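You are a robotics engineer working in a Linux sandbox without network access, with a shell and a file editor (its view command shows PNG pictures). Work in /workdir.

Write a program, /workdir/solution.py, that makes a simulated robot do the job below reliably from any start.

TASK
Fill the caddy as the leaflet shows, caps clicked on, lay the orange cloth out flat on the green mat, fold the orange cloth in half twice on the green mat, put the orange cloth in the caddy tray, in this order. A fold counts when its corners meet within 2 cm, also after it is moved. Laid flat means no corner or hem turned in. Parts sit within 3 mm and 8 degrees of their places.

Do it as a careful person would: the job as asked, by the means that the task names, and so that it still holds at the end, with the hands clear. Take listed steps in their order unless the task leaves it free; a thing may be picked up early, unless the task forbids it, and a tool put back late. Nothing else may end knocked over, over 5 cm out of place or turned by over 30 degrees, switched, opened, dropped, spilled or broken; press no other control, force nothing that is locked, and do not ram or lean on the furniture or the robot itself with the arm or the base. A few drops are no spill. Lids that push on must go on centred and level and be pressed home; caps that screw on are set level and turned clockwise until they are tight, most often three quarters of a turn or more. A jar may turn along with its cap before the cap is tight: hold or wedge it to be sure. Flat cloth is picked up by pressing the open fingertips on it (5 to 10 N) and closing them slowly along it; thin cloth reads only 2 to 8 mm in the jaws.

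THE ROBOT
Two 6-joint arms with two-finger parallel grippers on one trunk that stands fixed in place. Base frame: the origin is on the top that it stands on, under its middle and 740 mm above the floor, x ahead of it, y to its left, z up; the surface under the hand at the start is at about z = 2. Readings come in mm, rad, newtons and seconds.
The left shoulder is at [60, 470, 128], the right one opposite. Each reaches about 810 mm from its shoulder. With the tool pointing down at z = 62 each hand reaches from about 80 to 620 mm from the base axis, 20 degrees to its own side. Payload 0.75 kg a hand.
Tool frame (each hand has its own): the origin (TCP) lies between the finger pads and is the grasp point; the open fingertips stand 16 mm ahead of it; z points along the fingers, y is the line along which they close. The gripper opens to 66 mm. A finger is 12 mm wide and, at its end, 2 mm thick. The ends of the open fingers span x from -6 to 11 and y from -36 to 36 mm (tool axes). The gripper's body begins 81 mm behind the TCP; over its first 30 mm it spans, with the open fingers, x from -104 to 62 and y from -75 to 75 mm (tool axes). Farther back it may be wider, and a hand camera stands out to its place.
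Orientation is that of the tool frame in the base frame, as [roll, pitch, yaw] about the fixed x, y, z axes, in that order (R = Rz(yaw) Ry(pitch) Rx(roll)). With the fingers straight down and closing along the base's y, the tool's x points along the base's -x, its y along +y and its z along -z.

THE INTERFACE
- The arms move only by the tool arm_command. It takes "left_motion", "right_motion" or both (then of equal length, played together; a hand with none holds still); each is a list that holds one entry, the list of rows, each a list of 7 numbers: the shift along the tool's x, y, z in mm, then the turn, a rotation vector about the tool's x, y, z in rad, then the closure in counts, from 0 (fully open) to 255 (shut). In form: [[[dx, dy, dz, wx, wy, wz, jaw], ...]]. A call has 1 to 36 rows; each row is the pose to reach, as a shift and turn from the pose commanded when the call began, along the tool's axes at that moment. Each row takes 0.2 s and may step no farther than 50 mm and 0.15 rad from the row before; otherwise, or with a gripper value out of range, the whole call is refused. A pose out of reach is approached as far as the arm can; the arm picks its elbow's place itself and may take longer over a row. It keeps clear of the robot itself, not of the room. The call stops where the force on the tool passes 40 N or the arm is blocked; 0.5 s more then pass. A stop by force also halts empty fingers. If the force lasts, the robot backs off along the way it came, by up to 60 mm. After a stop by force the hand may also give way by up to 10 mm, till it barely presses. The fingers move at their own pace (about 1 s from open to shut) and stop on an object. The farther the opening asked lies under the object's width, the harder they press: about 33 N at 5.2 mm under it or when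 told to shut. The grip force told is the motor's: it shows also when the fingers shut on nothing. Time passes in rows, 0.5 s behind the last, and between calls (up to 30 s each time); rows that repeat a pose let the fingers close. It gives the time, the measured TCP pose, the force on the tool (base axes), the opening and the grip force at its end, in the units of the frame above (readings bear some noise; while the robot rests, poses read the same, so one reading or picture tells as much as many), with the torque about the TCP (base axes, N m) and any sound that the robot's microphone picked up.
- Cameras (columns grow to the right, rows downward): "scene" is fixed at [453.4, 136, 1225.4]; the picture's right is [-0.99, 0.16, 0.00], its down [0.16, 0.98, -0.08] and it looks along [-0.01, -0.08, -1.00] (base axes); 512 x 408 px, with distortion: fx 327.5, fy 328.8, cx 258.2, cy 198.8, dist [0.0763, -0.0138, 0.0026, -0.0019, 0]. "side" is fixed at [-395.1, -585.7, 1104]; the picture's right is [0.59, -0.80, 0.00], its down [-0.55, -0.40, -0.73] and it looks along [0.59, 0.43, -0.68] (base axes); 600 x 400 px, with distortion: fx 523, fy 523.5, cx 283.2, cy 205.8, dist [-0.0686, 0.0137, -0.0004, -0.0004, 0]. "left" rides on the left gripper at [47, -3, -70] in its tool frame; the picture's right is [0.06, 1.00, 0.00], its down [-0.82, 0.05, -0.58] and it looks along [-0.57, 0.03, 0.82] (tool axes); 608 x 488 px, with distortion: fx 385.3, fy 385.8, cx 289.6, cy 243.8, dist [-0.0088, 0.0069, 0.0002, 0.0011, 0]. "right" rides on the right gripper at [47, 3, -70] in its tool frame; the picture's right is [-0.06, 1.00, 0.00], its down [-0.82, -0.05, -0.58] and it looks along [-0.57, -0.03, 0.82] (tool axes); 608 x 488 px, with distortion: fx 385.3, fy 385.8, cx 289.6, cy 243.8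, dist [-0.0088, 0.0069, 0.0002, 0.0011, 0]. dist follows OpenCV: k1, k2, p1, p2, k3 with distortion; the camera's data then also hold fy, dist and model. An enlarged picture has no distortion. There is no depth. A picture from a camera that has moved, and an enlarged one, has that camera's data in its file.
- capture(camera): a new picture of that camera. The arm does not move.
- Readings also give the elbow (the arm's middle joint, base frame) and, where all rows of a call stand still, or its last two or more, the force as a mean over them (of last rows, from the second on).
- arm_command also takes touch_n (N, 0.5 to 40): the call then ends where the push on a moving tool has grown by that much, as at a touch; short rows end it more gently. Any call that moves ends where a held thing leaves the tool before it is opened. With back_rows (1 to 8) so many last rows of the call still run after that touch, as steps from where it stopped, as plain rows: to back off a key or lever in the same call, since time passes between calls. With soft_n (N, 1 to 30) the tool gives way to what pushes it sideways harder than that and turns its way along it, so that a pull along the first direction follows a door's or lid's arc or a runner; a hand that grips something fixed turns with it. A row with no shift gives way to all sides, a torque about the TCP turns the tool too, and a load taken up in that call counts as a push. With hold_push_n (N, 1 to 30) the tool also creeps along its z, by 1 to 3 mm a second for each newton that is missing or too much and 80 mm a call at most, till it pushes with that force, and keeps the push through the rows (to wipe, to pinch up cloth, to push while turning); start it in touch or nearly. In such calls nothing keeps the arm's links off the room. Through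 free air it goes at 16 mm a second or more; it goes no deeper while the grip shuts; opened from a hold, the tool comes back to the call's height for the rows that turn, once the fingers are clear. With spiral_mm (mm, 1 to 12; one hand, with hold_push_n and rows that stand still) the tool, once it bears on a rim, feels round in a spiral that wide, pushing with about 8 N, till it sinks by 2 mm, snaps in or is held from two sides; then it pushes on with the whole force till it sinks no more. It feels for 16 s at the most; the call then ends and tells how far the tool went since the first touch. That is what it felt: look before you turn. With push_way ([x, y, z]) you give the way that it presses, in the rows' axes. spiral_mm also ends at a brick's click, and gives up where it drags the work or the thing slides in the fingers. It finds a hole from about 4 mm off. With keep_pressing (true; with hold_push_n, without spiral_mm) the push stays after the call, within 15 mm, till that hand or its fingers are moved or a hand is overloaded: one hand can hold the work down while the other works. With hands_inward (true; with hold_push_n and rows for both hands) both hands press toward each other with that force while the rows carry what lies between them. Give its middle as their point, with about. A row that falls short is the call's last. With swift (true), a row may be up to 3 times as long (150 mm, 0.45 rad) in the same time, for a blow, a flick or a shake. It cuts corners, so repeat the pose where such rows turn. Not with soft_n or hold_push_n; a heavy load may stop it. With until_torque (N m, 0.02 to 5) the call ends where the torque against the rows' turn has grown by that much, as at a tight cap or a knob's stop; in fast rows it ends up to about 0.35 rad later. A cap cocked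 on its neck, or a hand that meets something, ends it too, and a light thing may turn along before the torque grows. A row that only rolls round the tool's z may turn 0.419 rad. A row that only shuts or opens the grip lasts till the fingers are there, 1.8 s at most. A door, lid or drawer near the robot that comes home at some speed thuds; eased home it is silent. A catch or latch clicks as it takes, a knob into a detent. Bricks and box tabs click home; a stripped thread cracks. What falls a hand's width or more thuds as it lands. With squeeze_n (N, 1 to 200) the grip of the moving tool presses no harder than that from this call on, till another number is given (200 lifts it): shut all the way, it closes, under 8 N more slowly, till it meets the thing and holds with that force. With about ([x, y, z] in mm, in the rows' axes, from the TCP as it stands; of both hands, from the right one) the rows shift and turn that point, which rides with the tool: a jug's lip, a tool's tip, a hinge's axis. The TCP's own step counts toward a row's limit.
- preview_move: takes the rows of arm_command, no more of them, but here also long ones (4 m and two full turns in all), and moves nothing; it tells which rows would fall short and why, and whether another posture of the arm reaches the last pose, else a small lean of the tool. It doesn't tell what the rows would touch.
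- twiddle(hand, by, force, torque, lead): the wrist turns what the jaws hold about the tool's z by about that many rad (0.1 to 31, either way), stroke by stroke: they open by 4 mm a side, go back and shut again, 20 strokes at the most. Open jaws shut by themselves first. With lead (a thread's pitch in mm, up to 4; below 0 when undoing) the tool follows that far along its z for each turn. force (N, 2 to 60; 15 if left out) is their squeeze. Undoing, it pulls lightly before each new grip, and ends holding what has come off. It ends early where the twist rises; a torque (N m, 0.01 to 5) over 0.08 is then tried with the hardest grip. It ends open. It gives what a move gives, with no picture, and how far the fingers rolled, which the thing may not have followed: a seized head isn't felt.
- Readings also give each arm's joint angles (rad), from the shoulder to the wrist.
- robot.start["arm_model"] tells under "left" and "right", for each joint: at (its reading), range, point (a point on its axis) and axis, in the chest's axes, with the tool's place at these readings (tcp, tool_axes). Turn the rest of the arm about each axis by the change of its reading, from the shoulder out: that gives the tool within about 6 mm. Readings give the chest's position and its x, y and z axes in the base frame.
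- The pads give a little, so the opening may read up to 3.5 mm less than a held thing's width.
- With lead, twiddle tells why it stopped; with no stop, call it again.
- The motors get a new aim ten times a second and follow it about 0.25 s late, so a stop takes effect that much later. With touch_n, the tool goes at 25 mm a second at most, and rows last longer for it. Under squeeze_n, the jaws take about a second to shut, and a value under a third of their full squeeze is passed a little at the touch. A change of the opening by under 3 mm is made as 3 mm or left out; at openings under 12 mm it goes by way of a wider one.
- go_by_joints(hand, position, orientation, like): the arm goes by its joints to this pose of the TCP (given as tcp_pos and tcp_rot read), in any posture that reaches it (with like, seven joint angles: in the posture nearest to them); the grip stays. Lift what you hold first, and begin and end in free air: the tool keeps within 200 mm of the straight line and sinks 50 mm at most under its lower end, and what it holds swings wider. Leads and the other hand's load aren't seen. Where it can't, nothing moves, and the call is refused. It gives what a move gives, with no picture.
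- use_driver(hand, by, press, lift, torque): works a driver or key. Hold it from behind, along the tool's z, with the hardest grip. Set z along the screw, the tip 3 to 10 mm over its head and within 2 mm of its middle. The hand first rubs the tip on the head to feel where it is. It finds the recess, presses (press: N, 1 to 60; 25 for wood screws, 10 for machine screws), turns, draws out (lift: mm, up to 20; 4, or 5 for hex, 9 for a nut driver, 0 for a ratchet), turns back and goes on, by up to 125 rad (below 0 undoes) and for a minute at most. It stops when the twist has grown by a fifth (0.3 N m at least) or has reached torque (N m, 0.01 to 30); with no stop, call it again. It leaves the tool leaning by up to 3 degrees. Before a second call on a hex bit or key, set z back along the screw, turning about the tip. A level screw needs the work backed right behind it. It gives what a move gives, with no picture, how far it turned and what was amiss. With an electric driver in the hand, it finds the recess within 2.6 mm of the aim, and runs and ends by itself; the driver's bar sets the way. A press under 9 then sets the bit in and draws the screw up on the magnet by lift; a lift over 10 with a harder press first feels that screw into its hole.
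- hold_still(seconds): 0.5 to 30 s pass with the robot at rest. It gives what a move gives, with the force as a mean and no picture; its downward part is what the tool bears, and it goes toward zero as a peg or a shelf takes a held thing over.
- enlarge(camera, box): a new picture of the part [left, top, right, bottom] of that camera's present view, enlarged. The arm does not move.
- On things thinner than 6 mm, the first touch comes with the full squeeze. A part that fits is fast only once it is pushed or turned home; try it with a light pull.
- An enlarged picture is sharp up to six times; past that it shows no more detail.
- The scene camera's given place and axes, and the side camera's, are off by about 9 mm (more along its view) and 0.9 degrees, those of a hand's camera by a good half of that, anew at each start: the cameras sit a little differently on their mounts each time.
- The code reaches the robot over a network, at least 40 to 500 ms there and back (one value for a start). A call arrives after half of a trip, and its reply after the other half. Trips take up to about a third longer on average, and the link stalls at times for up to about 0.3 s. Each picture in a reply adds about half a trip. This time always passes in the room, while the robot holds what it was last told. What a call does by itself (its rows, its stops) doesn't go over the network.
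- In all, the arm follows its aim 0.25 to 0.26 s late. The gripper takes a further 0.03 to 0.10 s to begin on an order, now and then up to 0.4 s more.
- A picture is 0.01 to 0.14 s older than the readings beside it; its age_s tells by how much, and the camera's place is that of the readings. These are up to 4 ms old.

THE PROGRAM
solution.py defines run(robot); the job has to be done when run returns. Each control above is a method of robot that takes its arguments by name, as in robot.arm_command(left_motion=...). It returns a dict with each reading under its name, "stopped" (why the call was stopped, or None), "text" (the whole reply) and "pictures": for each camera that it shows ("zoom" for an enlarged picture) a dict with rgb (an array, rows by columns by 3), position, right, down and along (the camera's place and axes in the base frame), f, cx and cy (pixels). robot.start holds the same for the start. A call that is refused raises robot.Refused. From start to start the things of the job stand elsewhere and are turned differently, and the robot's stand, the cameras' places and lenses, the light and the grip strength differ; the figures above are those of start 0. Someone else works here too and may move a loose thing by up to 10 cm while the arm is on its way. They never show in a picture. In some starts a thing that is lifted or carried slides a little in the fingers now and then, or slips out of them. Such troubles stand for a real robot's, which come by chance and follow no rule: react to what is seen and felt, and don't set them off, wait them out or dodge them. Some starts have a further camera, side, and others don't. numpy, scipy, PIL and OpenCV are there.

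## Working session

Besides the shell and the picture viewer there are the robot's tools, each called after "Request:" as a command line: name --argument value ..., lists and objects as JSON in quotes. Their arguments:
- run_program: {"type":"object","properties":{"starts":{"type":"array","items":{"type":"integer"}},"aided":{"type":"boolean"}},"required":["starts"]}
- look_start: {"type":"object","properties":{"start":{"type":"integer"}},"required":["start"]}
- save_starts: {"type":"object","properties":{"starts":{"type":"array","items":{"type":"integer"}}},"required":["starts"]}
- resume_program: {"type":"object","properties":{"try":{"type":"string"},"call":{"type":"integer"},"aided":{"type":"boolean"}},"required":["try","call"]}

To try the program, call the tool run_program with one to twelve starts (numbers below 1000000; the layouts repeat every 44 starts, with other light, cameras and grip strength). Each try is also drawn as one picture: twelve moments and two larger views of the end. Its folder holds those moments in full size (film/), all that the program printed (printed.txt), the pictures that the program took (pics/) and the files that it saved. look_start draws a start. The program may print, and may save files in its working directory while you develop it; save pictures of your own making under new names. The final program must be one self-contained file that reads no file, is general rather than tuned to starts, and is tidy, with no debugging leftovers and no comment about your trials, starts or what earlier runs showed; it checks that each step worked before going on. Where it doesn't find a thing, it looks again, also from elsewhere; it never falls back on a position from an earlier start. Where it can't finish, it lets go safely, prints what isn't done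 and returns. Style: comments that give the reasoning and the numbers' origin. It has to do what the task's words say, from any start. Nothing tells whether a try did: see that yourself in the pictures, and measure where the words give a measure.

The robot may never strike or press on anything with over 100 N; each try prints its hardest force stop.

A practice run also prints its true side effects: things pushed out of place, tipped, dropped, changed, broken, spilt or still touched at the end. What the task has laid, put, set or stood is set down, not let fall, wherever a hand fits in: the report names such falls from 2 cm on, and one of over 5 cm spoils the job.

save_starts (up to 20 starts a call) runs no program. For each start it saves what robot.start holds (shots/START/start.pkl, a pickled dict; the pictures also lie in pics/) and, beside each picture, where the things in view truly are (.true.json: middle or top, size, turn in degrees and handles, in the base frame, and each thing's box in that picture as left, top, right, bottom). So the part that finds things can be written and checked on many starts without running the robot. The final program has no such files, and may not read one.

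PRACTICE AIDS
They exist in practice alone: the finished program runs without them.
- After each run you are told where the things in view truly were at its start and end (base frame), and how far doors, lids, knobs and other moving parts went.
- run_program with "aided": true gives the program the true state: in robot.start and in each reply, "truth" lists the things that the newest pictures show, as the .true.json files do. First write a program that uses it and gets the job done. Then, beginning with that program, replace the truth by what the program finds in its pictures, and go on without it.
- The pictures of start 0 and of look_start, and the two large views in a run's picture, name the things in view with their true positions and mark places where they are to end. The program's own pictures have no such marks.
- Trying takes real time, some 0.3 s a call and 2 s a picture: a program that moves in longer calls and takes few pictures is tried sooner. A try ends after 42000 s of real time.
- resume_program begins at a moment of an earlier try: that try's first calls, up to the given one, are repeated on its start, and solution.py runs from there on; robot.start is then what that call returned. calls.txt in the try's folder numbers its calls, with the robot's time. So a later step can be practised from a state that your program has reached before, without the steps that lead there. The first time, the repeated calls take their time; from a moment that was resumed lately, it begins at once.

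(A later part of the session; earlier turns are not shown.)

```bash
cd /workdir; cat src/c_rig.py; cat src/dev.py
```

```text
# ---------------------------------------------------------------------------
# The robot as a whole: moving its arms to true poses, and looking.
# ---------------------------------------------------------------------------

ROW_TIME, ROWS_A_CALL = 0.2, 36
SHUT, FULL_WIDTH = 255, 66.0
# Views of a point from which an arm's errors can be told apart, as
# (heading away from the arm's own, lean, spin, distance).
CALIBRATION_VIEWS = [(0, 0.0, 0, 400), (0.45, 0.35, 0.3, 280), (0, 0.0, 0.9, 260), (0, 0.55, 0, 270),
                     (-0.45, 0.3, -0.3, 250), (0, 0.0, -0.9, 260)]


def jaw_for(width):
    return int(round(np.clip(SHUT * (1 - width / FULL_WIDTH), 0, SHUT)))


class Rig:
    def __init__(self, robot):
        self.robot = robot
        self.left, self.right = Arm("left", robot.start), Arm("right", robot.start)
        self.arms = (self.left, self.right)
        self.fixed_cameras = [name for name in ("scene", "side") if name in robot.start["pictures"]]
        self.caddy = self.mat = None
        self.surveyed = False

    @property
    def landmarks(self):
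        return [self.caddy, self.mat]

    def rows_for(self, arm, poses):
        """What the joints have to read at each of these true poses."""
        plan, q = [], arm.q
        for pose in poses:
            q = arm.joints_for(pose, q)
            if q is None:
                raise Setback("the %s hand cannot reach %s" % (arm.name, pose[0].round()))
            plan.append(q)
        return plan

    def move(self, paths, speed=190.0, turning=0.55, jaws=None, rest=0, free=True, **options):
        """Takes each arm's tool through its list of true poses along straight lines, in step.

        Speed is in mm/s and turning in rad/s.  `free` says that nothing pushes on the tools, so
        that where they end tells of the joints' friction.
        """
        corners = {arm: [arm.target or arm.pose] + list(path) for arm, path in paths.items()}
        poses = {arm: [] for arm in paths}
        for k in range(len(next(iter(paths.values())))):
            seconds = max(max(length(c[k + 1][0] - c[k][0]) / speed,
                              length(turn_of(c[k][1].T @ c[k + 1][1])) / turning) for c in corners.values())
            count = max(1, int(np.ceil(seconds / ROW_TIME)))
            for arm, c in corners.items():
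                poses[arm] += [between(c[k], c[k + 1], (n + 1) / count) for n in range(count)]
        plans = {arm: self.rows_for(arm, poses[arm] + poses[arm][-1:] * rest) for arm in paths}
        for arm, path in paths.items():
            arm.target = path[-1]
        return self.play(plans, jaws, free, **options)

    def swing(self, goals, jaws=None):
        """Takes each arm to a true pose by turning its joints evenly, which no wrist can snag on."""
        ends = {arm: self.rows_for(arm, [pose])[0] for arm, pose in goals.items()}
        count = 1 + int(max(np.abs(q - arm.q).max() for arm, q in ends.items()) / 0.12)
        for arm, pose in goals.items():
            arm.target = pose
        return self.play({arm: list(np.linspace(arm.q, q, count + 1)[1:]) for arm, q in ends.items()}, jaws)

    def play(self, plans, jaws=None, free=True, **options):
        """Sends each arm through its list of joint readings; returns the last reply."""
        before = {arm: arm.q for arm in plans}
        for arm, jaw in (jaws or {}).items():
            arm.jaw = jaw
        steps = {arm: [(arm.forward(arm.q), arm.aim)] + [(arm.forward(q), arm.command_for(q)) for q in plan]
                 for arm, plan in plans.items()}
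        rows = {arm: [] for arm in plans}
        for k in range(1, len(next(iter(steps.values())))):
            # A row may step 50 mm and 0.15 rad at the most; a longer one is cut up.
            count = 1 + int(max(max(length(s[k][1][0] - s[k - 1][1][0]) / 48,
                                    length(turn_of(s[k - 1][1][1].T @ s[k][1][1])) / 0.135) for s in steps.values()))
            for arm, s in steps.items():
                rows[arm] += [tuple(between(a, b, (n + 1) / count) for a, b in zip(s[k - 1], s[k]))
                              for n in range(count)]
        first, total = 0, len(next(iter(rows.values())))
        while first < total:
            # Beyond 1.4 rad from a call's start, rotation vectors step farther than their turns do.
            last = first + 1
            while last < min(total, first + ROWS_A_CALL) and all(
                    length(turn_of(arm.aim[1].T @ rows[arm][last][1][1])) < 1.4 for arm in rows):
                last += 1
            reply = self.send({arm: rows[arm][first:last] for arm in rows}, **options)
            first = total if reply["stopped"] else last
        for arm in plans:
            if free and not reply["stopped"]:
                arm.learn(before[arm])
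        return reply

    def send(self, rows, gradually=False, **options):
        """One call.  Rows are (reading expected, pose commanded) for each arm.

        The fingers are told their new opening at once, or gradually over the rows.
        """
        motions = {}
        for arm, steps in rows.items():
            position, axes = arm.aim
            jaws = np.linspace(jaw_for(arm.width) if gradually else arm.jaw, arm.jaw, len(steps) + 1)[1:]
            # Under 12 mm the gripper doesn't follow small steps, so the last of the way is one step.
            jaws[jaws > jaw_for(13)] = arm.jaw if arm.jaw > jaw_for(13) else jaw_for(13)
            motions[arm.name + "_motion"] = [[
                [*map(float, axes.T @ (aim[0] - position)), *map(float, turn_of(axes.T @ aim[1])), int(round(jaw))]
                for (_, aim), jaw in zip(steps, jaws)]]
        reply = self.robot.arm_command(**motions, **options)
        if "hand out of reach" in reply["text"] and not reply["stopped"]:
            reply["stopped"] = "out of reach"
        for arm in self.arms:
            arm.read(reply)
        for arm, steps in rows.items():
            expected, arm.aim = steps[-1]
            if "is now the measured one" in (reply["stopped"] or "") and "touch_n" not in options:
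                arm.aim = arm.reading
            elif reply["stopped"]:
                # The robot has put the command where the tool got to, which only the readings tell.
                expected, aim = min(steps, key=lambda step: length(step[0][0] - arm.reading[0])
                                    + 100 * length(turn_of(step[0][1].T @ arm.reading[1])))
                arm.aim = (aim[0] + arm.reading[0] - expected[0], aim[1])
            elif "hold_push_n" in options:
                ahead = arm.aim[1][:, 2]
                arm.aim = (arm.aim[0] + ahead * (ahead @ (arm.reading[0] - expected[0])), arm.aim[1])
            else:
                continue
            arm.goal, arm.target, arm.aim_known = arm.q, None, False
        if reply["stopped"] and "touch_n" not in options and "spiral_mm" not in options:
            raise Setback("a move was stopped: " + reply["stopped"])
        return reply

    def stay(self, jaws, rows=1, **options):
        """Works the fingers and leaves the commanded poses as they are."""
        for arm, jaw in jaws.items():
            arm.jaw = jaw
        return self.send({arm: [(arm.reading, arm.aim)] * rows for arm in jaws}, **options)

    def settle(self, arms, within=1.5, tries=3):
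        """Repeats the last pose until the tools stand that near to it."""
        for _ in range(tries):
            off = [arm for arm in arms if length(arm.pose[0] - arm.target[0]) > within]
            if not off:
                return
            for arm in off:
                arm.goal = arm.q
            self.move({arm: [arm.target] for arm in off})

    def picture(self, arm):
        """A picture from the hand's camera, with the pose that the camera truly has."""
        camera = Camera(self.robot.capture(camera=arm.name)["pictures"][arm.name])
        arm.read_camera(camera)
        return camera.placed(*arm.eye(arm.pose))

    def learn_from(self, arm, camera):
        """Refines the arm's errors by the landmarks in its newest picture, and places that anew."""
        span, slack = (0.14, 15) if not arm.sightings else (0.05, 8) if len(arm.sightings) < 4 else (0.012, 3)
        seen = Sighting(camera, self.landmarks, span, slack)
        if seen.good:
            arm.sightings.append((arm.q, seen))
            calibrate(self.arms, self.landmarks, 0.01 if self.surveyed else 100)
        return camera.placed(*arm.eye(arm.pose))

    def look(self, arm):
        return self.learn_from(arm, self.picture(arm))

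    def view_of(self, arm, point, aside=0.0, lean=0.0, spin=0.0, distance=300.0, high=0.2):
        """The tool's pose that shows the point `high` rad above the picture's middle, clear of the fingers."""
        axes = tool_axes(arm.heading(point) + aside, lean, spin)
        sight = axes @ arm.mount[1] @ unit([0, -np.tan(high), 1])
        return np.asarray(point) - distance * sight - axes @ arm.mount[0], axes

    def home(self, arm):
        """A pose above the table in front of the arm's shoulder, out of the other arm's way."""
        inward = -np.sign(arm.shoulder[1])
        return at_height(arm.shoulder + 250 * level(0.3 * inward), 280), tool_axes(0.3 * inward)

    def fix_aim(self, arm):
        """Makes the commanded pose known: rows go from it, and go_by_joints alone sets it outright."""
        arm.goal = arm.q
        aim = arm.command_for(arm.q)
        try:
            reply = self.robot.go_by_joints(hand=arm.name, position=aim[0].tolist(),
                                            orientation=Rotation.from_matrix(aim[1]).as_euler("xyz").tolist(),
                                            like=np.insert(arm.q * arm.signs, 2, 0).tolist())
        except self.robot.Refused:
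            return
        arm.read(reply)
        arm.aim, arm.aim_known, arm.goal, arm.target = aim, not reply["stopped"], arm.q, None

    def rise(self, arms, height=240):
        """Lifts the hands straight up, as near to this height as they can."""
        paths = {}
        for arm in arms:
            place, axes = arm.pose
            poses = [(at_height(place, max(place[2], z)), axes) for z in np.arange(height, 0, -20)]
            paths[arm] = [next((pose for pose in poses if arm.reaches(pose)), arm.pose)]
            arm.target = None
        self.move(paths, free=False)

    def go_home(self, arms):
        self.rise(arms)
        for arm in arms:
            self.fix_aim(arm)
        self.swing({arm: self.home(arm) for arm in arms})

    def find_station(self, rough):
        """Finds caddy and mat with the left hand's camera.  The caddy so found anchors the frame."""
        for view in CALIBRATION_VIEWS:
            self.swing({self.left: self.view_of(self.left, at_height(rough.place, 10) - 30 * Y, *view[:3], 400)})
            camera = self.picture(self.left)
            self.caddy = find_caddy(camera)
            seen = self.caddy and Sighting(camera, [self.caddy], 0.1, 25)
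            self.mat = seen and seen.good and find_mat(seen.camera, self.caddy)
            if self.mat:
                self.mat.loose = 8.0
                self.learn_from(self.left, camera)
                return
        raise Trouble("the caddy and the mat were not found")

    def survey(self):
        """Finds the mat and the caddy, and calibrates both arms on them."""
        self.go_home(self.arms)
        for name in self.fixed_cameras:
            rough = find_caddy(Camera(self.robot.capture(camera=name)["pictures"][name]))
            if rough:
                break
        else:
            raise Trouble("no fixed camera shows the caddy")
        self.find_station(rough)
        for arm in self.arms:
            # The caddy has the most edges; where it is out of reach, the arm's side of the mat serves.
            middle = self.mat.world([0, np.sign(arm.shoulder[1]) * 130, 0])
            point = self.caddy.world([90, -50, 10]) if arm is self.left else self.mat.world([60, 90, 0])
            pictures = []
            for view in CALIBRATION_VIEWS[arm is self.left:]:
                poses = [self.view_of(arm, target, *view) for target in (point, middle)]
                self.swing({arm: poses[0] if arm.reaches(poses[0], 0.6) else poses[1]})
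                pictures.append(self.look(arm).rgb)
            # The last view is of the mat alone, against which the black fingertips stand out.
            self.swing({arm: self.view_of(arm, middle, 0, 0.15, 0, 300)})
            camera = self.picture(arm)
            arm.tips = find_tips(arm, pictures + [camera.rgb])
            self.learn_from(arm, camera)
            if len(arm.sightings) < 4 or arm.tips is None:
                raise Trouble("the %s hand's camera could not be calibrated" % arm.name)
            self.swing({arm: self.home(arm)})
            self.mat.loose = 0.5
        self.surveyed = True


# ---- dev only ----
import builtins, pickle, time, traceback
np.set_printoptions(suppress=True,linewidth=200,precision=1)
def print(*a):
    with open('out.txt','a') as f: builtins.print(*a,file=f)
class Spy:
    def __init__(s,robot):
        s._r=robot; s.start=robot.start; s.Refused=robot.Refused; s.log=[]; s.t0=time.time(); s.last=robot.start; s.truth={}; s.npic=0; s.quiet=False
        s.note(robot.start); s.my=s.truth['green mat']['top'][1] if 'green mat' in s.truth else None
    def note(s,r):
        T=r.get('truth') or []
        for t in (T['things'] if isinstance(T,dict) else T): s.truth[t['name']]=t
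    def __getattr__(s,k):
        f=getattr(s._r,k)
        def g(**kw):
            r=f(**kw); s.note(r)
            d={a:v for a,v in r.items() if a!='pictures'}; d.update(call=k,kw=kw,wall=time.time()-s.t0); s.log.append(d)
            if 'time_s' in r: s.last=r
            if k=='go_by_joints': print(f"  #{len(s.log)} t={r['time_s']} gbj {kw['hand']}",np.array(r[kw['hand']+'_tcp_pos'])-kw['position'],r['stopped'])
            if k=='arm_command' and not s.quiet:
                o={a:v for a,v in kw.items() if 'motion' not in a}
                for h in ('left','right'):
                    if h+'_motion' in kw:
                        arm=getattr(DEV['rig'],h); arm.read(r); p=arm.pose[0]; m=kw[h+'_motion'][0]
                        print(f"  #{len(s.log)} t={r['time_s']} w={time.time()-s.t0:.0f} {h[0]} n={len(m)} jaw={m[-1][6]} p={p} err={(p-arm.target[0]) if arm.target else ''} F={r[h+'_wrist_force']} wd={r[h+'_width']} {o or ''}")
                x=r['text'].split('time_s')[0].strip()
                if r['stopped'] or len(x)>40: print('     TEXT',x[:400])
                if 'sound' in r: print('     SOUND',r['sound'])
            return r
        return g
DEV={}
def tw(p):
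    """true base frame -> my frame"""
    rig=DEV['rig']; return rig.mat.world(np.array(p,float)-[374,rig.robot.my,0])
def tcloth(tag=''):
    c=DEV['rig'].robot.truth['orange cloth']; C=tw(c['own_corners'])
    if tag: print('  CLOTH',tag,C.round().astype(int).tolist(),c['lies_open'],c['top_z'])
    return C
def film(name,P,half=260):
    rig=DEV['rig']; r=rig.robot
    if name not in rig.fixed_cameras: return
    c=Camera(r.start['pictures'][name]); u=c.project(np.array(P,float)); k=half*c.focus[0]/c.depth(P); H,W=c.rgb.shape[:2]
    r.enlarge(camera=name,box=[int(v) for v in (max(0,u[0]-k*W/H),max(0,u[1]-k),min(W,u[0]+k*W/H),min(H,u[1]+k))])
_lf=Rig.learn_from
def _learn_from(self,arm,camera):
    n=len(arm.sightings); c=_lf(self,arm,camera)
    if len(arm.sightings)>n:
        s=arm.sightings[-1][1]; d=s.change[:3]+np.cross(s.change[3:6],arm.pose[0]-s.camera.position)
        print(f'  #{len(self.robot.log)} sight {arm.name} n={s.count} share={s.share:.2f} tip moved {d} rot {length(s.change[3:6])*57.3:.2f}')
    else: print(f'  #{len(self.robot.log)} no sighting {arm.name}')
    return c
Rig.learn_from=_learn_from
def dev_run(robot,job):
    spy=Spy(robot); rig=DEV['rig']=Rig(spy)
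    try: job(rig)
    except Exception: print(traceback.format_exc())
    finally: pickle.dump(spy.log,open('log.pkl','wb'))
def save_outline(o,tag,marks=()):
    """plan picture of an outline + its cameras, for offline work"""
    C=tcloth(); n=len(DEV['rig'].robot.log)+DEV.get('base',0); save_state()
    pickle.dump(dict(cams=[{k:v for k,v in c.__dict__.items()} for c in o.cameras],around=o.origin+330,C=C,mat=DEV['rig'].mat.place,tag=tag,marks=marks),open(f'o{n:03d}.pkl','wb'))
def save_state():
    rig=DEV['rig']; keep=lambda o,drop:{k:v for k,v in o.__dict__.items() if k not in drop}
    pickle.dump(dict(arms=[dict(keep(a,('sightings','lens')),sightings=[(q,dict(equations=s.equations,places=s.places,pose=(s.camera.position,s.camera.axes))) for q,s in a.sightings]) for a in rig.arms],
        mat=rig.mat.place,caddy=rig.caddy.place,empty=rig.caddy.empty,my=rig.robot.my,truth=rig.robot.truth),open(f's{len(rig.robot.log)+DEV.get("base",0):03d}.pkl','wb'))
def resume_run(robot,job,run,call):
    import types
    st=pickle.load(open(f'/workdir/runs/{run}/s{call:03d}.pkl','rb')); start=pickle.load(open(f'/workdir/shots/{int(run.split("start")[1])%44}/start.pkl','rb'))
    spy=Spy(robot); spy.start=start; spy.truth=st['truth']; spy.my=st['my']; rig=DEV['rig']=Rig(spy); DEV['base']=call
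    rig.caddy=Caddy(st['caddy']); rig.caddy.empty=st['empty']; rig.mat=Mat(st['mat'],rig.caddy); rig.mat.loose=.5; rig.surveyed=True
    for a,d in zip(rig.arms,st['arms']):
        a.__dict__.update(d); a.sightings=[(q,types.SimpleNamespace(equations=s['equations'],places=s['places'],camera=a.lens.placed(*s['pose']))) for q,s in d['sightings']]
    try: job(rig)
    except Exception: print(traceback.format_exc())
    finally: pickle.dump(spy.log,open('log.pkl','wb'))
```

```bash
cd /workdir; cat src/e_cloth.py; cat x5lib.py; cat x4.py
```

```text
# ---------------------------------------------------------------------------
# The cloth: its outline on the table, and pinching, trailing and laying it.
# ---------------------------------------------------------------------------

CLOTH_SIDE, CLOTH_TOP = 275.0, 3.0
TIP = np.array([3.0, 0.0, 16.0])  # midway between the fingertips' ends, in the tool's axes
PINCH_WIDTH = 36.0
DRAG_LAG = 6.0  # how far a pressed hand trails its command


def largest(mask):
    count, labels, stats, _ = cv2.connectedComponentsWithStats(mask.astype(np.uint8))
    return labels == 1 + np.argmax(stats[1:, cv2.CC_STAT_AREA]) if count > 1 else mask


def cloth_and_table(rgb):
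    """Where a picture shows the cloth, and where it shows the bare mat, table or caddy."""
    smooth = cv2.GaussianBlur(rgb.astype(np.float32), (0, 0), 0.7)
    cloth = grown(orange(rgb), 1) & (smooth[..., 0] > 1.12 * smooth[..., 1])
    cloth = binary_fill_holes(cv2.morphologyEx(cloth.astype(np.uint8), cv2.MORPH_OPEN, np.ones((2, 2))))
    return cloth, grown(green(rgb) | blue(rgb), 2) & ~cloth & ~grown(robot_mask(rgb), 3)


class Outline:
    """The cloth's footprint, from pictures taken from several sides, in cells of 1 mm."""

    def __init__(self, cameras, around, half=330, z=CLOTH_TOP):
        self.cameras, self.z = cameras, z
        self.origin = at_height(np.round(around) - half, z)
        size = (2 * half + 1,) * 2
        points = self.origin + np.stack([*np.indices(size), np.zeros(size)], -1)
        self.covered, self.bare = [], []
        for camera in cameras:
            pixels = camera.project(points)
            for views, mask in zip((self.covered, self.bare), cloth_and_table(camera.rgb)):
                views.append(sample(np.pad(mask, 1).astype(np.float32), pixels + 1) > 0.5)
        # What stands high seems to lie farther off, so only what no picture shows bare is counted.
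        self.mask = largest(np.any(self.covered, 0) & ~np.any(self.bare, 0) & (points[..., 0] < 600))
        self.cells = points[self.mask]
        self.area = len(self.cells)
        if self.area > 100:
            self.middle = self.cells.mean(0)
            self.inside = distance_transform_edt(self.mask) - distance_transform_edt(~self.mask)
            contour = max(cv2.findContours(self.mask.astype(np.uint8), cv2.RETR_EXTERNAL, cv2.CHAIN_APPROX_NONE)[0], key=len)
            self.rim = self.world(contour[:, 0, ::-1])
            self.vertices = self.world(cv2.approxPolyDP(cv2.convexHull(contour), 5.0, True)[:, 0, ::-1])

    def world(self, cells):
        return self.origin + np.c_[cells, np.zeros(len(cells))]

    def inward(self, vertex):
        """The bisector of the footprint's corner at this vertex."""
        near = self.cells[length(self.cells - vertex) < 35]
        return unit(near.mean(0) - vertex)

    def depth(self, points):
        """How far these points lie inside the footprint."""
        return sample(self.inside, (np.asarray(points) - self.origin)[..., 1::-1])

    def pinch_near(self, vertex, along, width=PINCH_WIDTH):
        """The spot nearest to a vertex where both fingertips, `width` apart, stand on cloth."""
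        offsets = np.stack([*np.indices((61, 61)) * 2.0 - 60, np.zeros((61, 61))], -1).reshape(-1, 3)
        feet = np.array([a * width / 2 * along + b * 5 * np.cross(Z, along) for a in (-1, 1) for b in (-1, 1)])
        shortfall = np.maximum(0, 5 - self.depth(vertex + offsets[:, None] + feet)).mean(1)
        return vertex + offsets[np.argmin(length(offsets) + 8 * shortfall)]


def hand_at(arm, tip, yaw, grounded=False, tilt=0.0):
    """The pose with the fingertips at `tip`, leaning as little as the reach asks; None beyond it.

    On the table the hand leans only about the line of its fingertips, so that both touch.
    A `tilt` about that line is wanted for its own sake.
    """
    own = arm.heading(tip)
    for lean in np.arange(0, 0.61 if grounded else 1.01, 0.05):
        axes = tool_axes(yaw, lean * np.sign(np.cos(yaw - own))) if grounded else tool_axes(own, lean, own - yaw)
        axes = axes @ turn(-Y * tilt)
        pose = tip - axes @ TIP, axes
        if arm.reaches(pose, 0.7):
            return pose
    return None


class Pinch:
    """One fingertip stays at `anchor`, and the other comes to it from `anchor + width * out`."""

    def __init__(self, arm, anchor, out, yaw, vertex=None, width=PINCH_WIDTH):
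        self.arm, self.anchor, self.out, self.yaw, self.vertex, self.width = arm, anchor, out, yaw, vertex, width

    def moved(self, anchor, angle=0.0):
        return Pinch(self.arm, anchor, turn(Z * angle) @ self.out, self.yaw + angle, width=self.width)

    def open_pose(self, height=0.0, grounded=True):
        return hand_at(self.arm, self.anchor + self.out * self.width / 2 + Z * height, self.yaw, grounded)

    def pose(self, height=0.0, grounded=False, tilt=0.0):
        return hand_at(self.arm, self.anchor + Z * height, self.yaw, grounded, tilt)


def plan_pinch(arm, outline, vertex, out, angle=0.0, width=PINCH_WIDTH):
    """The fingers close along `out`, or as near to that as the reach allows.

    Of the two yaws that do so, the hand takes the one that suits a later turn by `angle`.
    """
    own = arm.heading(vertex) - angle / 2
    for twist in (0, 0.25, -0.25, 0.5, -0.5, 0.75, -0.75):
        along = turn(Z * twist) @ out
        yaw = own + wrap(2 * (bearing(along) + np.pi / 2 - own)) / 2
        pinch = Pinch(arm, outline.pinch_near(vertex, along, width) - along * width / 2, along, yaw, vertex, width)
        if pinch.open_pose(0) and pinch.open_pose(45) and pinch.pose(0, True):
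            return pinch
    return None


class ClothWork:
    def __init__(self, rig):
        self.rig, self.mat = rig, rig.mat
        # The cloth is laid toward the robot and toward its middle line, where both arms reach well.
        self.spot = self.mat.world([-15, np.clip(-self.mat.place[1], -45, 45), CLOTH_TOP])

    def look(self, around):
        rig, views = self.rig, {}
        for arm in rig.arms:
            poses = [rig.view_of(arm, around, 0, lean, 0, 470, 0.1) for lean in np.arange(0.0, 0.9, 0.1)]
            views[arm] = next((pose for pose in poses if arm.reaches(pose, 0.6)), rig.home(arm))
        rig.swing(views, jaws={arm: 0 for arm in rig.arms})
        return Outline([rig.look(arm) for arm in rig.arms], around)

    def press(self, pinches, force=6):
        """Sets the open fingertips on the cloth."""
        rig, arms = self.rig, [p.arm for p in pinches]
        rig.swing({**{arm: rig.home(arm) for arm in rig.arms}, **{p.arm: p.open_pose(110, False) for p in pinches}})
        for p in pinches:
            # A look from close by tells best where the vertex is, and whether it is still there.
            close = Outline([rig.picture(p.arm)], p.vertex, 90)
            if close.area < 500 or abs(close.depth([p.vertex])[0]) > 20:
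                raise Setback("the cloth is not where it was")
            better = close.pinch_near(p.vertex, p.out, p.width) - p.out * p.width / 2
            print('  refine', better - p.anchor)
            p.anchor = better
        rig.move({p.arm: [p.open_pose(45)] for p in pinches}, jaws={p.arm: jaw_for(p.width) for p in pinches})
        grounds = {p.arm: p.open_pose() for p in pinches}
        rig.move({arm: [(place - 5 * axes[:, 2], axes)] for arm, (place, axes) in grounds.items()}, speed=100, free=False)
        rig.stay({arm: arm.jaw for arm in arms}, rows=3, hold_push_n=force)

    def take(self, pinches, force=6):
        """Presses the open fingertips on the cloth and closes them along it."""
        self.press(pinches, force)
        self.slide({p.arm: (-(p.width / 2 + DRAG_LAG) * p.out, SHUT) for p in pinches}, hold_push_n=force)
        self.note("shut")
        if any(p.arm.width < 0.7 for p in pinches):
            raise Setback("the pinch missed the cloth")

    def slide(self, orders, **options):
        """Each hand shifts, and slowly works its fingers meanwhile; orders are (shift, jaw)."""
        rows = {}
        for arm, (shift, jaw) in orders.items():
            arm.jaw = jaw
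            rows[arm] = [tuple((place + share * shift, axes) for place, axes in (arm.reading, arm.aim))
                         for share in np.linspace(0.2, 1, 7)[1:]]
        self.rig.send(rows, gradually=True, **options)
        for arm in orders:
            arm.goal, arm.target = arm.q, None

    def release(self, pinches, force=5):
        """Undoes the pinches: pressed fingers that open spread the ridge between them flat again."""
        if force:
            self.rig.stay({p.arm: SHUT for p in pinches}, rows=2, hold_push_n=force)
        self.slide({p.arm: ((p.width / 2 + (DRAG_LAG if force else 0)) * p.out, jaw_for(p.width + 3)) for p in pinches},
                   **({"hold_push_n": force} if force else {}))
        self.note("open")
        self.rig.move({p.arm: [(p.arm.pose[0] - 45 * p.arm.pose[1][:, 2], p.arm.pose[1]), p.open_pose(120, False)]
                       for p in pinches})

    def trail(self, arm, outline, vertex):
        """Hangs the cloth from one vertex and trails it out across the mat."""
        way = -np.sign(arm.shoulder[1]) * Y
        options = [plan_pinch(arm, outline, vertex, turn(Z * angle) @ outline.inward(vertex))
                   for angle in (2.36, -2.36, 1.57)]
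        pinch = min(filter(None, options), key=lambda p: length(p.anchor + p.out * p.width / 2 - vertex))
        self.take([pinch])
        end = self.spot + 110 * way - 20 * X
        start = end - 420 * way
        self.rig.move({arm: [pinch.pose(40, True), pinch.moved((pinch.anchor + start) / 2).pose(220),
                             pinch.moved(start).pose(375)]}, speed=160, rest=2)
        self.note("hang")
        laid = pinch.moved(end)
        self.rig.move({arm: [pinch.moved(end - 230 * way).pose(170), pinch.moved(end - 40 * way).pose(15),
                             laid.pose(10)]}, speed=150, free=False)
        self.release([laid], 0)

    def plan_pair(self, outline, first, second, angle=0.0):
        line = unit(first - second)
        pinches = [plan_pinch(arm, outline, vertex, out, angle)
                   for arm, vertex, out in zip(self.rig.arms, (first, second), (line, -line))]
        return None if None in pinches or length(pinches[0].anchor - pinches[1].anchor) < 135 else pinches

    def plan_lay(self, outline, first, second, slack):
        """Pinches at two vertices, and the stages by which they take up `slack` and lay the cloth."""
        if first[1] < second[1]:
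            first, second = second, first
        pinches = self.plan_pair(outline, first, second, wrap(bearing(self.mat.axes[:, 1]) - bearing(first - second)))
        return pinches and self.lay_paths(outline, pinches, slack) and (outline, pinches, slack)

    def lay_paths(self, outline, pinches, slack):
        line, middle = pinches[0].anchor - pinches[1].anchor, (pinches[0].anchor + pinches[1].anchor) / 2
        angle = wrap(bearing(self.mat.axes[:, 1]) - bearing(line))
        # The hands lead and the cloth follows them, with the same face up as before.
        lead = self.mat.axes[:, 0] * np.sign((middle - outline.middle) @ np.cross(line, Z))
        end = self.spot + (CLOTH_SIDE / 2 - 10) * lead
        start = end - (340 if lead[0] > 0 else 290) * lead

        def held(place, share):
            half = turn(Z * angle * share) @ unit(line) * (length(line) + slack * share) / 2
            return [p.moved(place + side * half, angle * share) for p, side in zip(pinches, (1, -1))]

        stages = [(held(middle, 0), 40, False)]
        stages += [(held(middle + (start - middle) * share, share), min(280, 60 + 330 * share), False)
                   for share in (0.25, 0.5, 0.75, 1)]
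        stages += [(held((start + end) / 2, 1), 115, False), (held(end - 35 * lead, 1), 14, True), (held(end, 1), 5, True)]
        paths = {p.arm: [pair[k].pose(height, grounded) for pair, height, grounded in stages] for k, p in enumerate(pinches)}
        return None if any(pose is None for path in paths.values() for pose in path) else (paths, held(end, 1))

    def lay(self, outline, pinches, slack):
        self.take(pinches)
        paths, ends = self.lay_paths(outline, pinches, slack)
        self.rig.move({arm: path[:5] for arm, path in paths.items()}, speed=160, turning=0.8, rest=2, free=False)
        self.note("hang2")
        self.rig.move({arm: path[5:] for arm, path in paths.items()}, speed=130, free=False)
        self.note("laid")
        self.release(ends)

    def smooth(self, outline, first, second, force=4):
        """Presses a hand on each of two corners and wipes them away from the cloth's middle."""
        pinches = []
        for arm, vertex in zip(self.rig.arms, (first, second)):
            out = unit(vertex - outline.middle)
            pinches.append(plan_pinch(arm, outline, vertex, np.cross(Z, out), width=30))
        self.press(pinches, force)
        self.slide({p.arm: (30 * unit(p.vertex - outline.middle), p.arm.jaw) for p in pinches}, hold_push_n=force)
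        self.rig.move({p.arm: [(p.arm.pose[0] - 45 * p.arm.pose[1][:, 2], p.arm.pose[1])] for p in pinches})

    def fold(self, pinches, shifts, tilt, force, height):
        """Carries the pinches over by these shifts, on an arch that leaves the lower half at rest."""
        self.take(pinches, self.pinch_force)
        paths = {}
        for p, shift in zip(pinches, shifts):
            back = -np.sign(level(p.yaw) @ shift)
            paths[p.arm] = [p.moved(p.anchor + share * shift).pose(rise * length(shift) + height * share, share == 1,
                                                                   tilt * back * share)
                            for share, rise in ((0.04, 0.12), (0.22, 0.3), (0.5, 0.38), (0.8, 0.24), (0.95, 0.08), (1, 0))]
        self.rig.move(paths, speed=100, free=False)
        self.note("over")
        self.release([p.moved(p.anchor + shift) for p, shift in zip(pinches, shifts)], force)

    def note(self, tag):
        pass
import os
def square_of(o,w):
    """corners: far-left, far-right, near-right, near-left"""
    return [o.rim[np.argmax(o.rim@w.mat.axes@d)] for d in ([1,1,0],[1,-1,0],[-1,-1,0],[-1,1,0])]
def P(tip,axes): return (np.array(tip,float)-axes@TIP,axes)
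def grab(rig,spots,width,force,tag):
    """spots: arm->(tip,axes); symmetric pinch"""
    rig.swing({**{a:rig.home(a) for a in rig.arms},**{a:P(t-110*ax[:,2],ax) for a,(t,ax) in spots.items()}})
    rig.move({a:[P(t-35*ax[:,2],ax)] for a,(t,ax) in spots.items()},jaws={a:jaw_for(width) for a in spots})
    rig.settle(list(spots),1.5,2)
    rig.move({a:[P(t-5*ax[:,2],ax)] for a,(t,ax) in spots.items()},speed=100,free=False)
    return shut(rig,list(spots),force,tag)
def shut(rig,arms,force,tag):
    rig.stay({a:a.jaw for a in arms},rows=3,hold_push_n=force)
    rig.stay({a:SHUT for a in arms},rows=4,gradually=True,hold_push_n=force)
    tcloth(tag+' shut %s'%[a.width for a in arms])
def midfold(rig,w,spots,lead,end,tilt,tag,drop=137):
    mid=np.mean([t for t,_ in spots.values()],0); start=end-(drop+25)*lead
    path={a:[P(t+Z*40,ax),P(t+(start-mid)*0.3+Z*(drop+5),ax),P(t+start-mid+Z*(drop+30),ax)] for a,(t,ax) in spots.items()}
    rig.move(path,speed=120,rest=2,free=False); tcloth(tag+' hang'); film('side',start+Z*60,220)
    R=lambda s:turn(np.cross(Z,lead)*tilt*s)
    path={a:[P(t+end-mid-b*lead+Z*h,R(s)@ax) for b,h,s in((drop*.75,drop*.68,.3),(35,25,.9),(0,8,1))] for a,(t,ax) in spots.items()}
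    rig.move(path,speed=100,free=False); tcloth(tag+' laid')
    rig.stay({a:jaw_for(14) for a in spots},rows=3)
    rig.move({a:[P(t+end-mid+25*lead+Z*30,R(1)@ax),P(t+end-mid+40*lead+Z*110,ax)] for a,(t,ax) in spots.items()},speed=100,free=False)
    o=w.look(w.spot); tcloth(tag+' done'); save_outline(o,tag); return o
def scoop(rig,w,arm,edge,out,yaw,depth,gap,dip,force,tag):
    ax=turn(np.cross(Z,out)*dip)@tool_axes(yaw); wd=depth+gap; t=edge+out*(gap-depth)/2
    rig.swing({arm:P(t+110*Z,ax)}); rig.move({arm:[P(t+35*Z,ax)]},jaws={arm:jaw_for(wd)}); rig.settle([arm],1.5,2)
    rig.move({arm:[P(t+4*Z,ax)]},speed=100,free=False); rig.stay({arm:arm.jaw},rows=3,hold_push_n=force)
    w.slide({arm:(-(wd/2+4)*out,SHUT)},hold_push_n=force); tcloth(tag+' %s'%arm.width)
    return edge-depth*out,ax
def fold2_lay(rig,w,spots,y=40):
    L,R=rig.arms; mid=np.mean([t for t,_ in spots.values()],0); end=at_height((mid[0],y),4); lead=Y; start=end-155*lead
    def st(place,tl,tr): return {arm:P(place+t-mid,turn(np.cross(Z,lead)*(tl if arm is L else tr))@ax) for arm,(t,ax) in spots.items()}
    def path(S): return {arm:[s[arm] for s in S] for arm in spots}
    rig.move(path([st(mid+50*Z,0,-.1),st((mid+start)/2+120*Z,.2,-.1),st(start+165*Z,.4,-.1)]),speed=120,rest=2,free=False); tcloth('hang'); film('side',start+60*Z,180)
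    rig.move(path([st(end-103*lead+93*Z,.4,-.1),st(end-35*lead+25*Z,.4,-.2),st(end+8*Z,.4,-.25)]),speed=100,free=False); tcloth('laid')
    rig.stay({a:jaw_for(16) for a in spots},rows=3)
    rig.move(path([st(end+10*lead+35*Z,.4,-.35),st(end+10*lead+110*Z,.3,-.45)]),speed=100,free=False)
    for a in rig.arms: rig.fix_aim(a)
    o=w.look(at_height(end-68*lead,3)); tcloth('f2 done'); save_outline(o,'f2'); return o
def carry(rig,w,o):
    L,R=rig.arms; FL,FR,NR,NL=square_of(o,w); u=unit(FL-NL); out=np.cross(Z,u); e=(FL+NL)/2; e=o.rim[np.argmin(length(o.rim-e))]
    rig.swing({R:rig.home(R)})
    t,ax=scoop(rig,w,L,e+Z,out,bearing(u),26,10,.08,6,'spine'); film('side',t,130)
    c=rig.caddy; tray=c.world(TRAY_MIDDLE); rim=tray-96*Y; end=tray+55*Y; ax=tool_axes(c.place[2]); T=lambda k:turn(-X*k)@ax
    rig.move({L:[P(t+[0,15,25],T(.3)),P(at_height(rim-45*Y,70),T(.5)),P(at_height(rim+30*Y,70),T(.5))]},speed=90,free=False); tcloth('rim'); film('side',rim,160)
    rig.move({L:[P(at_height(end-50*Y,45),T(.4)),P(at_height(end,12),T(.3))]},speed=90,free=False); tcloth('in')
    rig.stay({L:jaw_for(20)},rows=3); rig.move({L:[P(at_height(end+5*Y,60),T(.3)),P(at_height(end,150),T(0))]},speed=90,free=False)
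    rig.swing({L:rig.view_of(L,tray,0,0,0,350)}); rig.picture(L); tcloth('tray')
def _note(self,tag):
    tcloth(tag)
    if tag in('hang2','over'): film('side',np.mean(tcloth(),0),200); film('scene',np.mean(tcloth(),0),200)
ClothWork.note=_note
def square_of(o,w):
    """corners: far-left, far-right, near-right, near-left"""
    return [o.rim[np.argmax(o.rim@w.mat.axes@d)] for d in ([1,1,0],[1,-1,0],[-1,-1,0],[-1,1,0])]
def flatten(rig,w):
    r=rig.robot; around=at_height(tw(r.truth['orange cloth']['centre']),3)
    for rnd in range(8):
        o=w.look(around); C=tcloth('round %d area %d'%(rnd,o.area)); around=w.spot
        V=o.vertices; d=length(V[:,None]-C[None]); true=(d.min(1)<12)&(d.min(1)<=d.min(0)[d.argmin(1)]); idx=d.argmin(1); clean=true&(C[idx,2]<6)
        if true.sum()==4 and r.truth['orange cloth']['lies_open']>.86:
            save_outline(o,'flat'); print('FLAT sides',length(C-np.roll(C,1,0))); return o
        best=(0,None)
        for i in range(len(V)):
            for j in range(i):
                D=length(V[i]-V[j]); adj=true[i] and true[j] and (idx[i]-idx[j])%2==1
                if D<190 or D>380 or rnd==0 or o.area<24000: continue
                s=(o.rim-V[i])@np.cross(Z,unit(V[j]-V[i])); over=min(s.max(),-s.min())
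                sc=300+60*(int(true[i])+int(true[j])+int(clean[i])+int(clean[j]))+100*adj-1.5*over-abs(D-270)-30*abs(unit(V[i]-V[j])[0])
                if sc>best[0]:
                    pp=w.plan_lay(o,V[i],V[j],max(0,280-D) if adj else 0)
                    if pp: best=(sc,pp,i,j,adj,D)
        try:
            if best[1]:
                sc,pp,i,j,adj,D=best; print('  PAIR',V[i],V[j],'adj',adj,'D',D,'score',sc)
                save_outline(o,'pair',[(p.vertex,p.anchor) for p in pp[1]]); w.lay(*pp)
            else:
                k=np.argmax(true*100+length(V-o.middle)-1000*(length(V-rig.right.shoulder)>600)); print('  SINGLE',V[k]); save_outline(o,'single',[(V[k],V[k])])
                w.trail(rig.right,o,V[k]); around=w.spot-60*Y
        except Setback as e:
            print('  SETBACK',e); rig.stay({a:0 for a in rig.arms}); rig.go_home(rig.arms); around=at_height(o.middle,3)
def folds(rig,w,o,var):
    tilt,force,height=[(0.7,0,10),(0.3,5,5),(0,0,10)][var%3]; w.pinch_force=6; print('VARIANT',tilt,force,height)
    FL,FR,NR,NL=square_of(o,w); pp=w.plan_pair(o,FL,FR)
    w.fold(pp,[NL-FL+20*w.mat.axes[:,0],NR-FR+20*w.mat.axes[:,0]],tilt,force,height)
    o=w.look(w.spot); tcloth('fold1'); save_outline(o,'fold1')
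    FL,FR,NR,NL=square_of(o,w); m=(FR+NR)/2; m=o.rim[np.argmin(length(o.rim-m))]; w.pinch_force=[6,10][var//3%2]
    p=plan_pinch(rig.right,o,m,unit(FR-NR)); w.fold([p],[(FL+NL)/2-m-20*w.mat.axes[:,1]],0,force,height+4)
    o=w.look(w.spot); tcloth('fold2'); save_outline(o,'fold2')
def job(rig):
    r=rig.robot; r.quiet=True; rig.survey(); r.quiet=False; w=ClothWork(rig)
    var={206:0,208:1,304:2,239:3,235:4,505:5}.get(int(r.truth['screen spray']['centre'][1]),0)
    o=flatten(rig,w)
    if o is None: return
    if var%2==0:
        FL,FR,NR,NL=square_of(o,w); w.smooth(o,NL,FR); tcloth('smooth1'); w.smooth(o,FL,NR)
    else:
        FL,FR,NR,NL=square_of(o,w); w.smooth(o,NL,NR); tcloth('smooth1'); w.smooth(o,FL,FR)
    o=w.look(w.spot); tcloth('smooth2 area %d'%o.area); save_outline(o,'smooth')
    folds(rig,w,o,var)
def run(robot): dev_run(robot,job)
```

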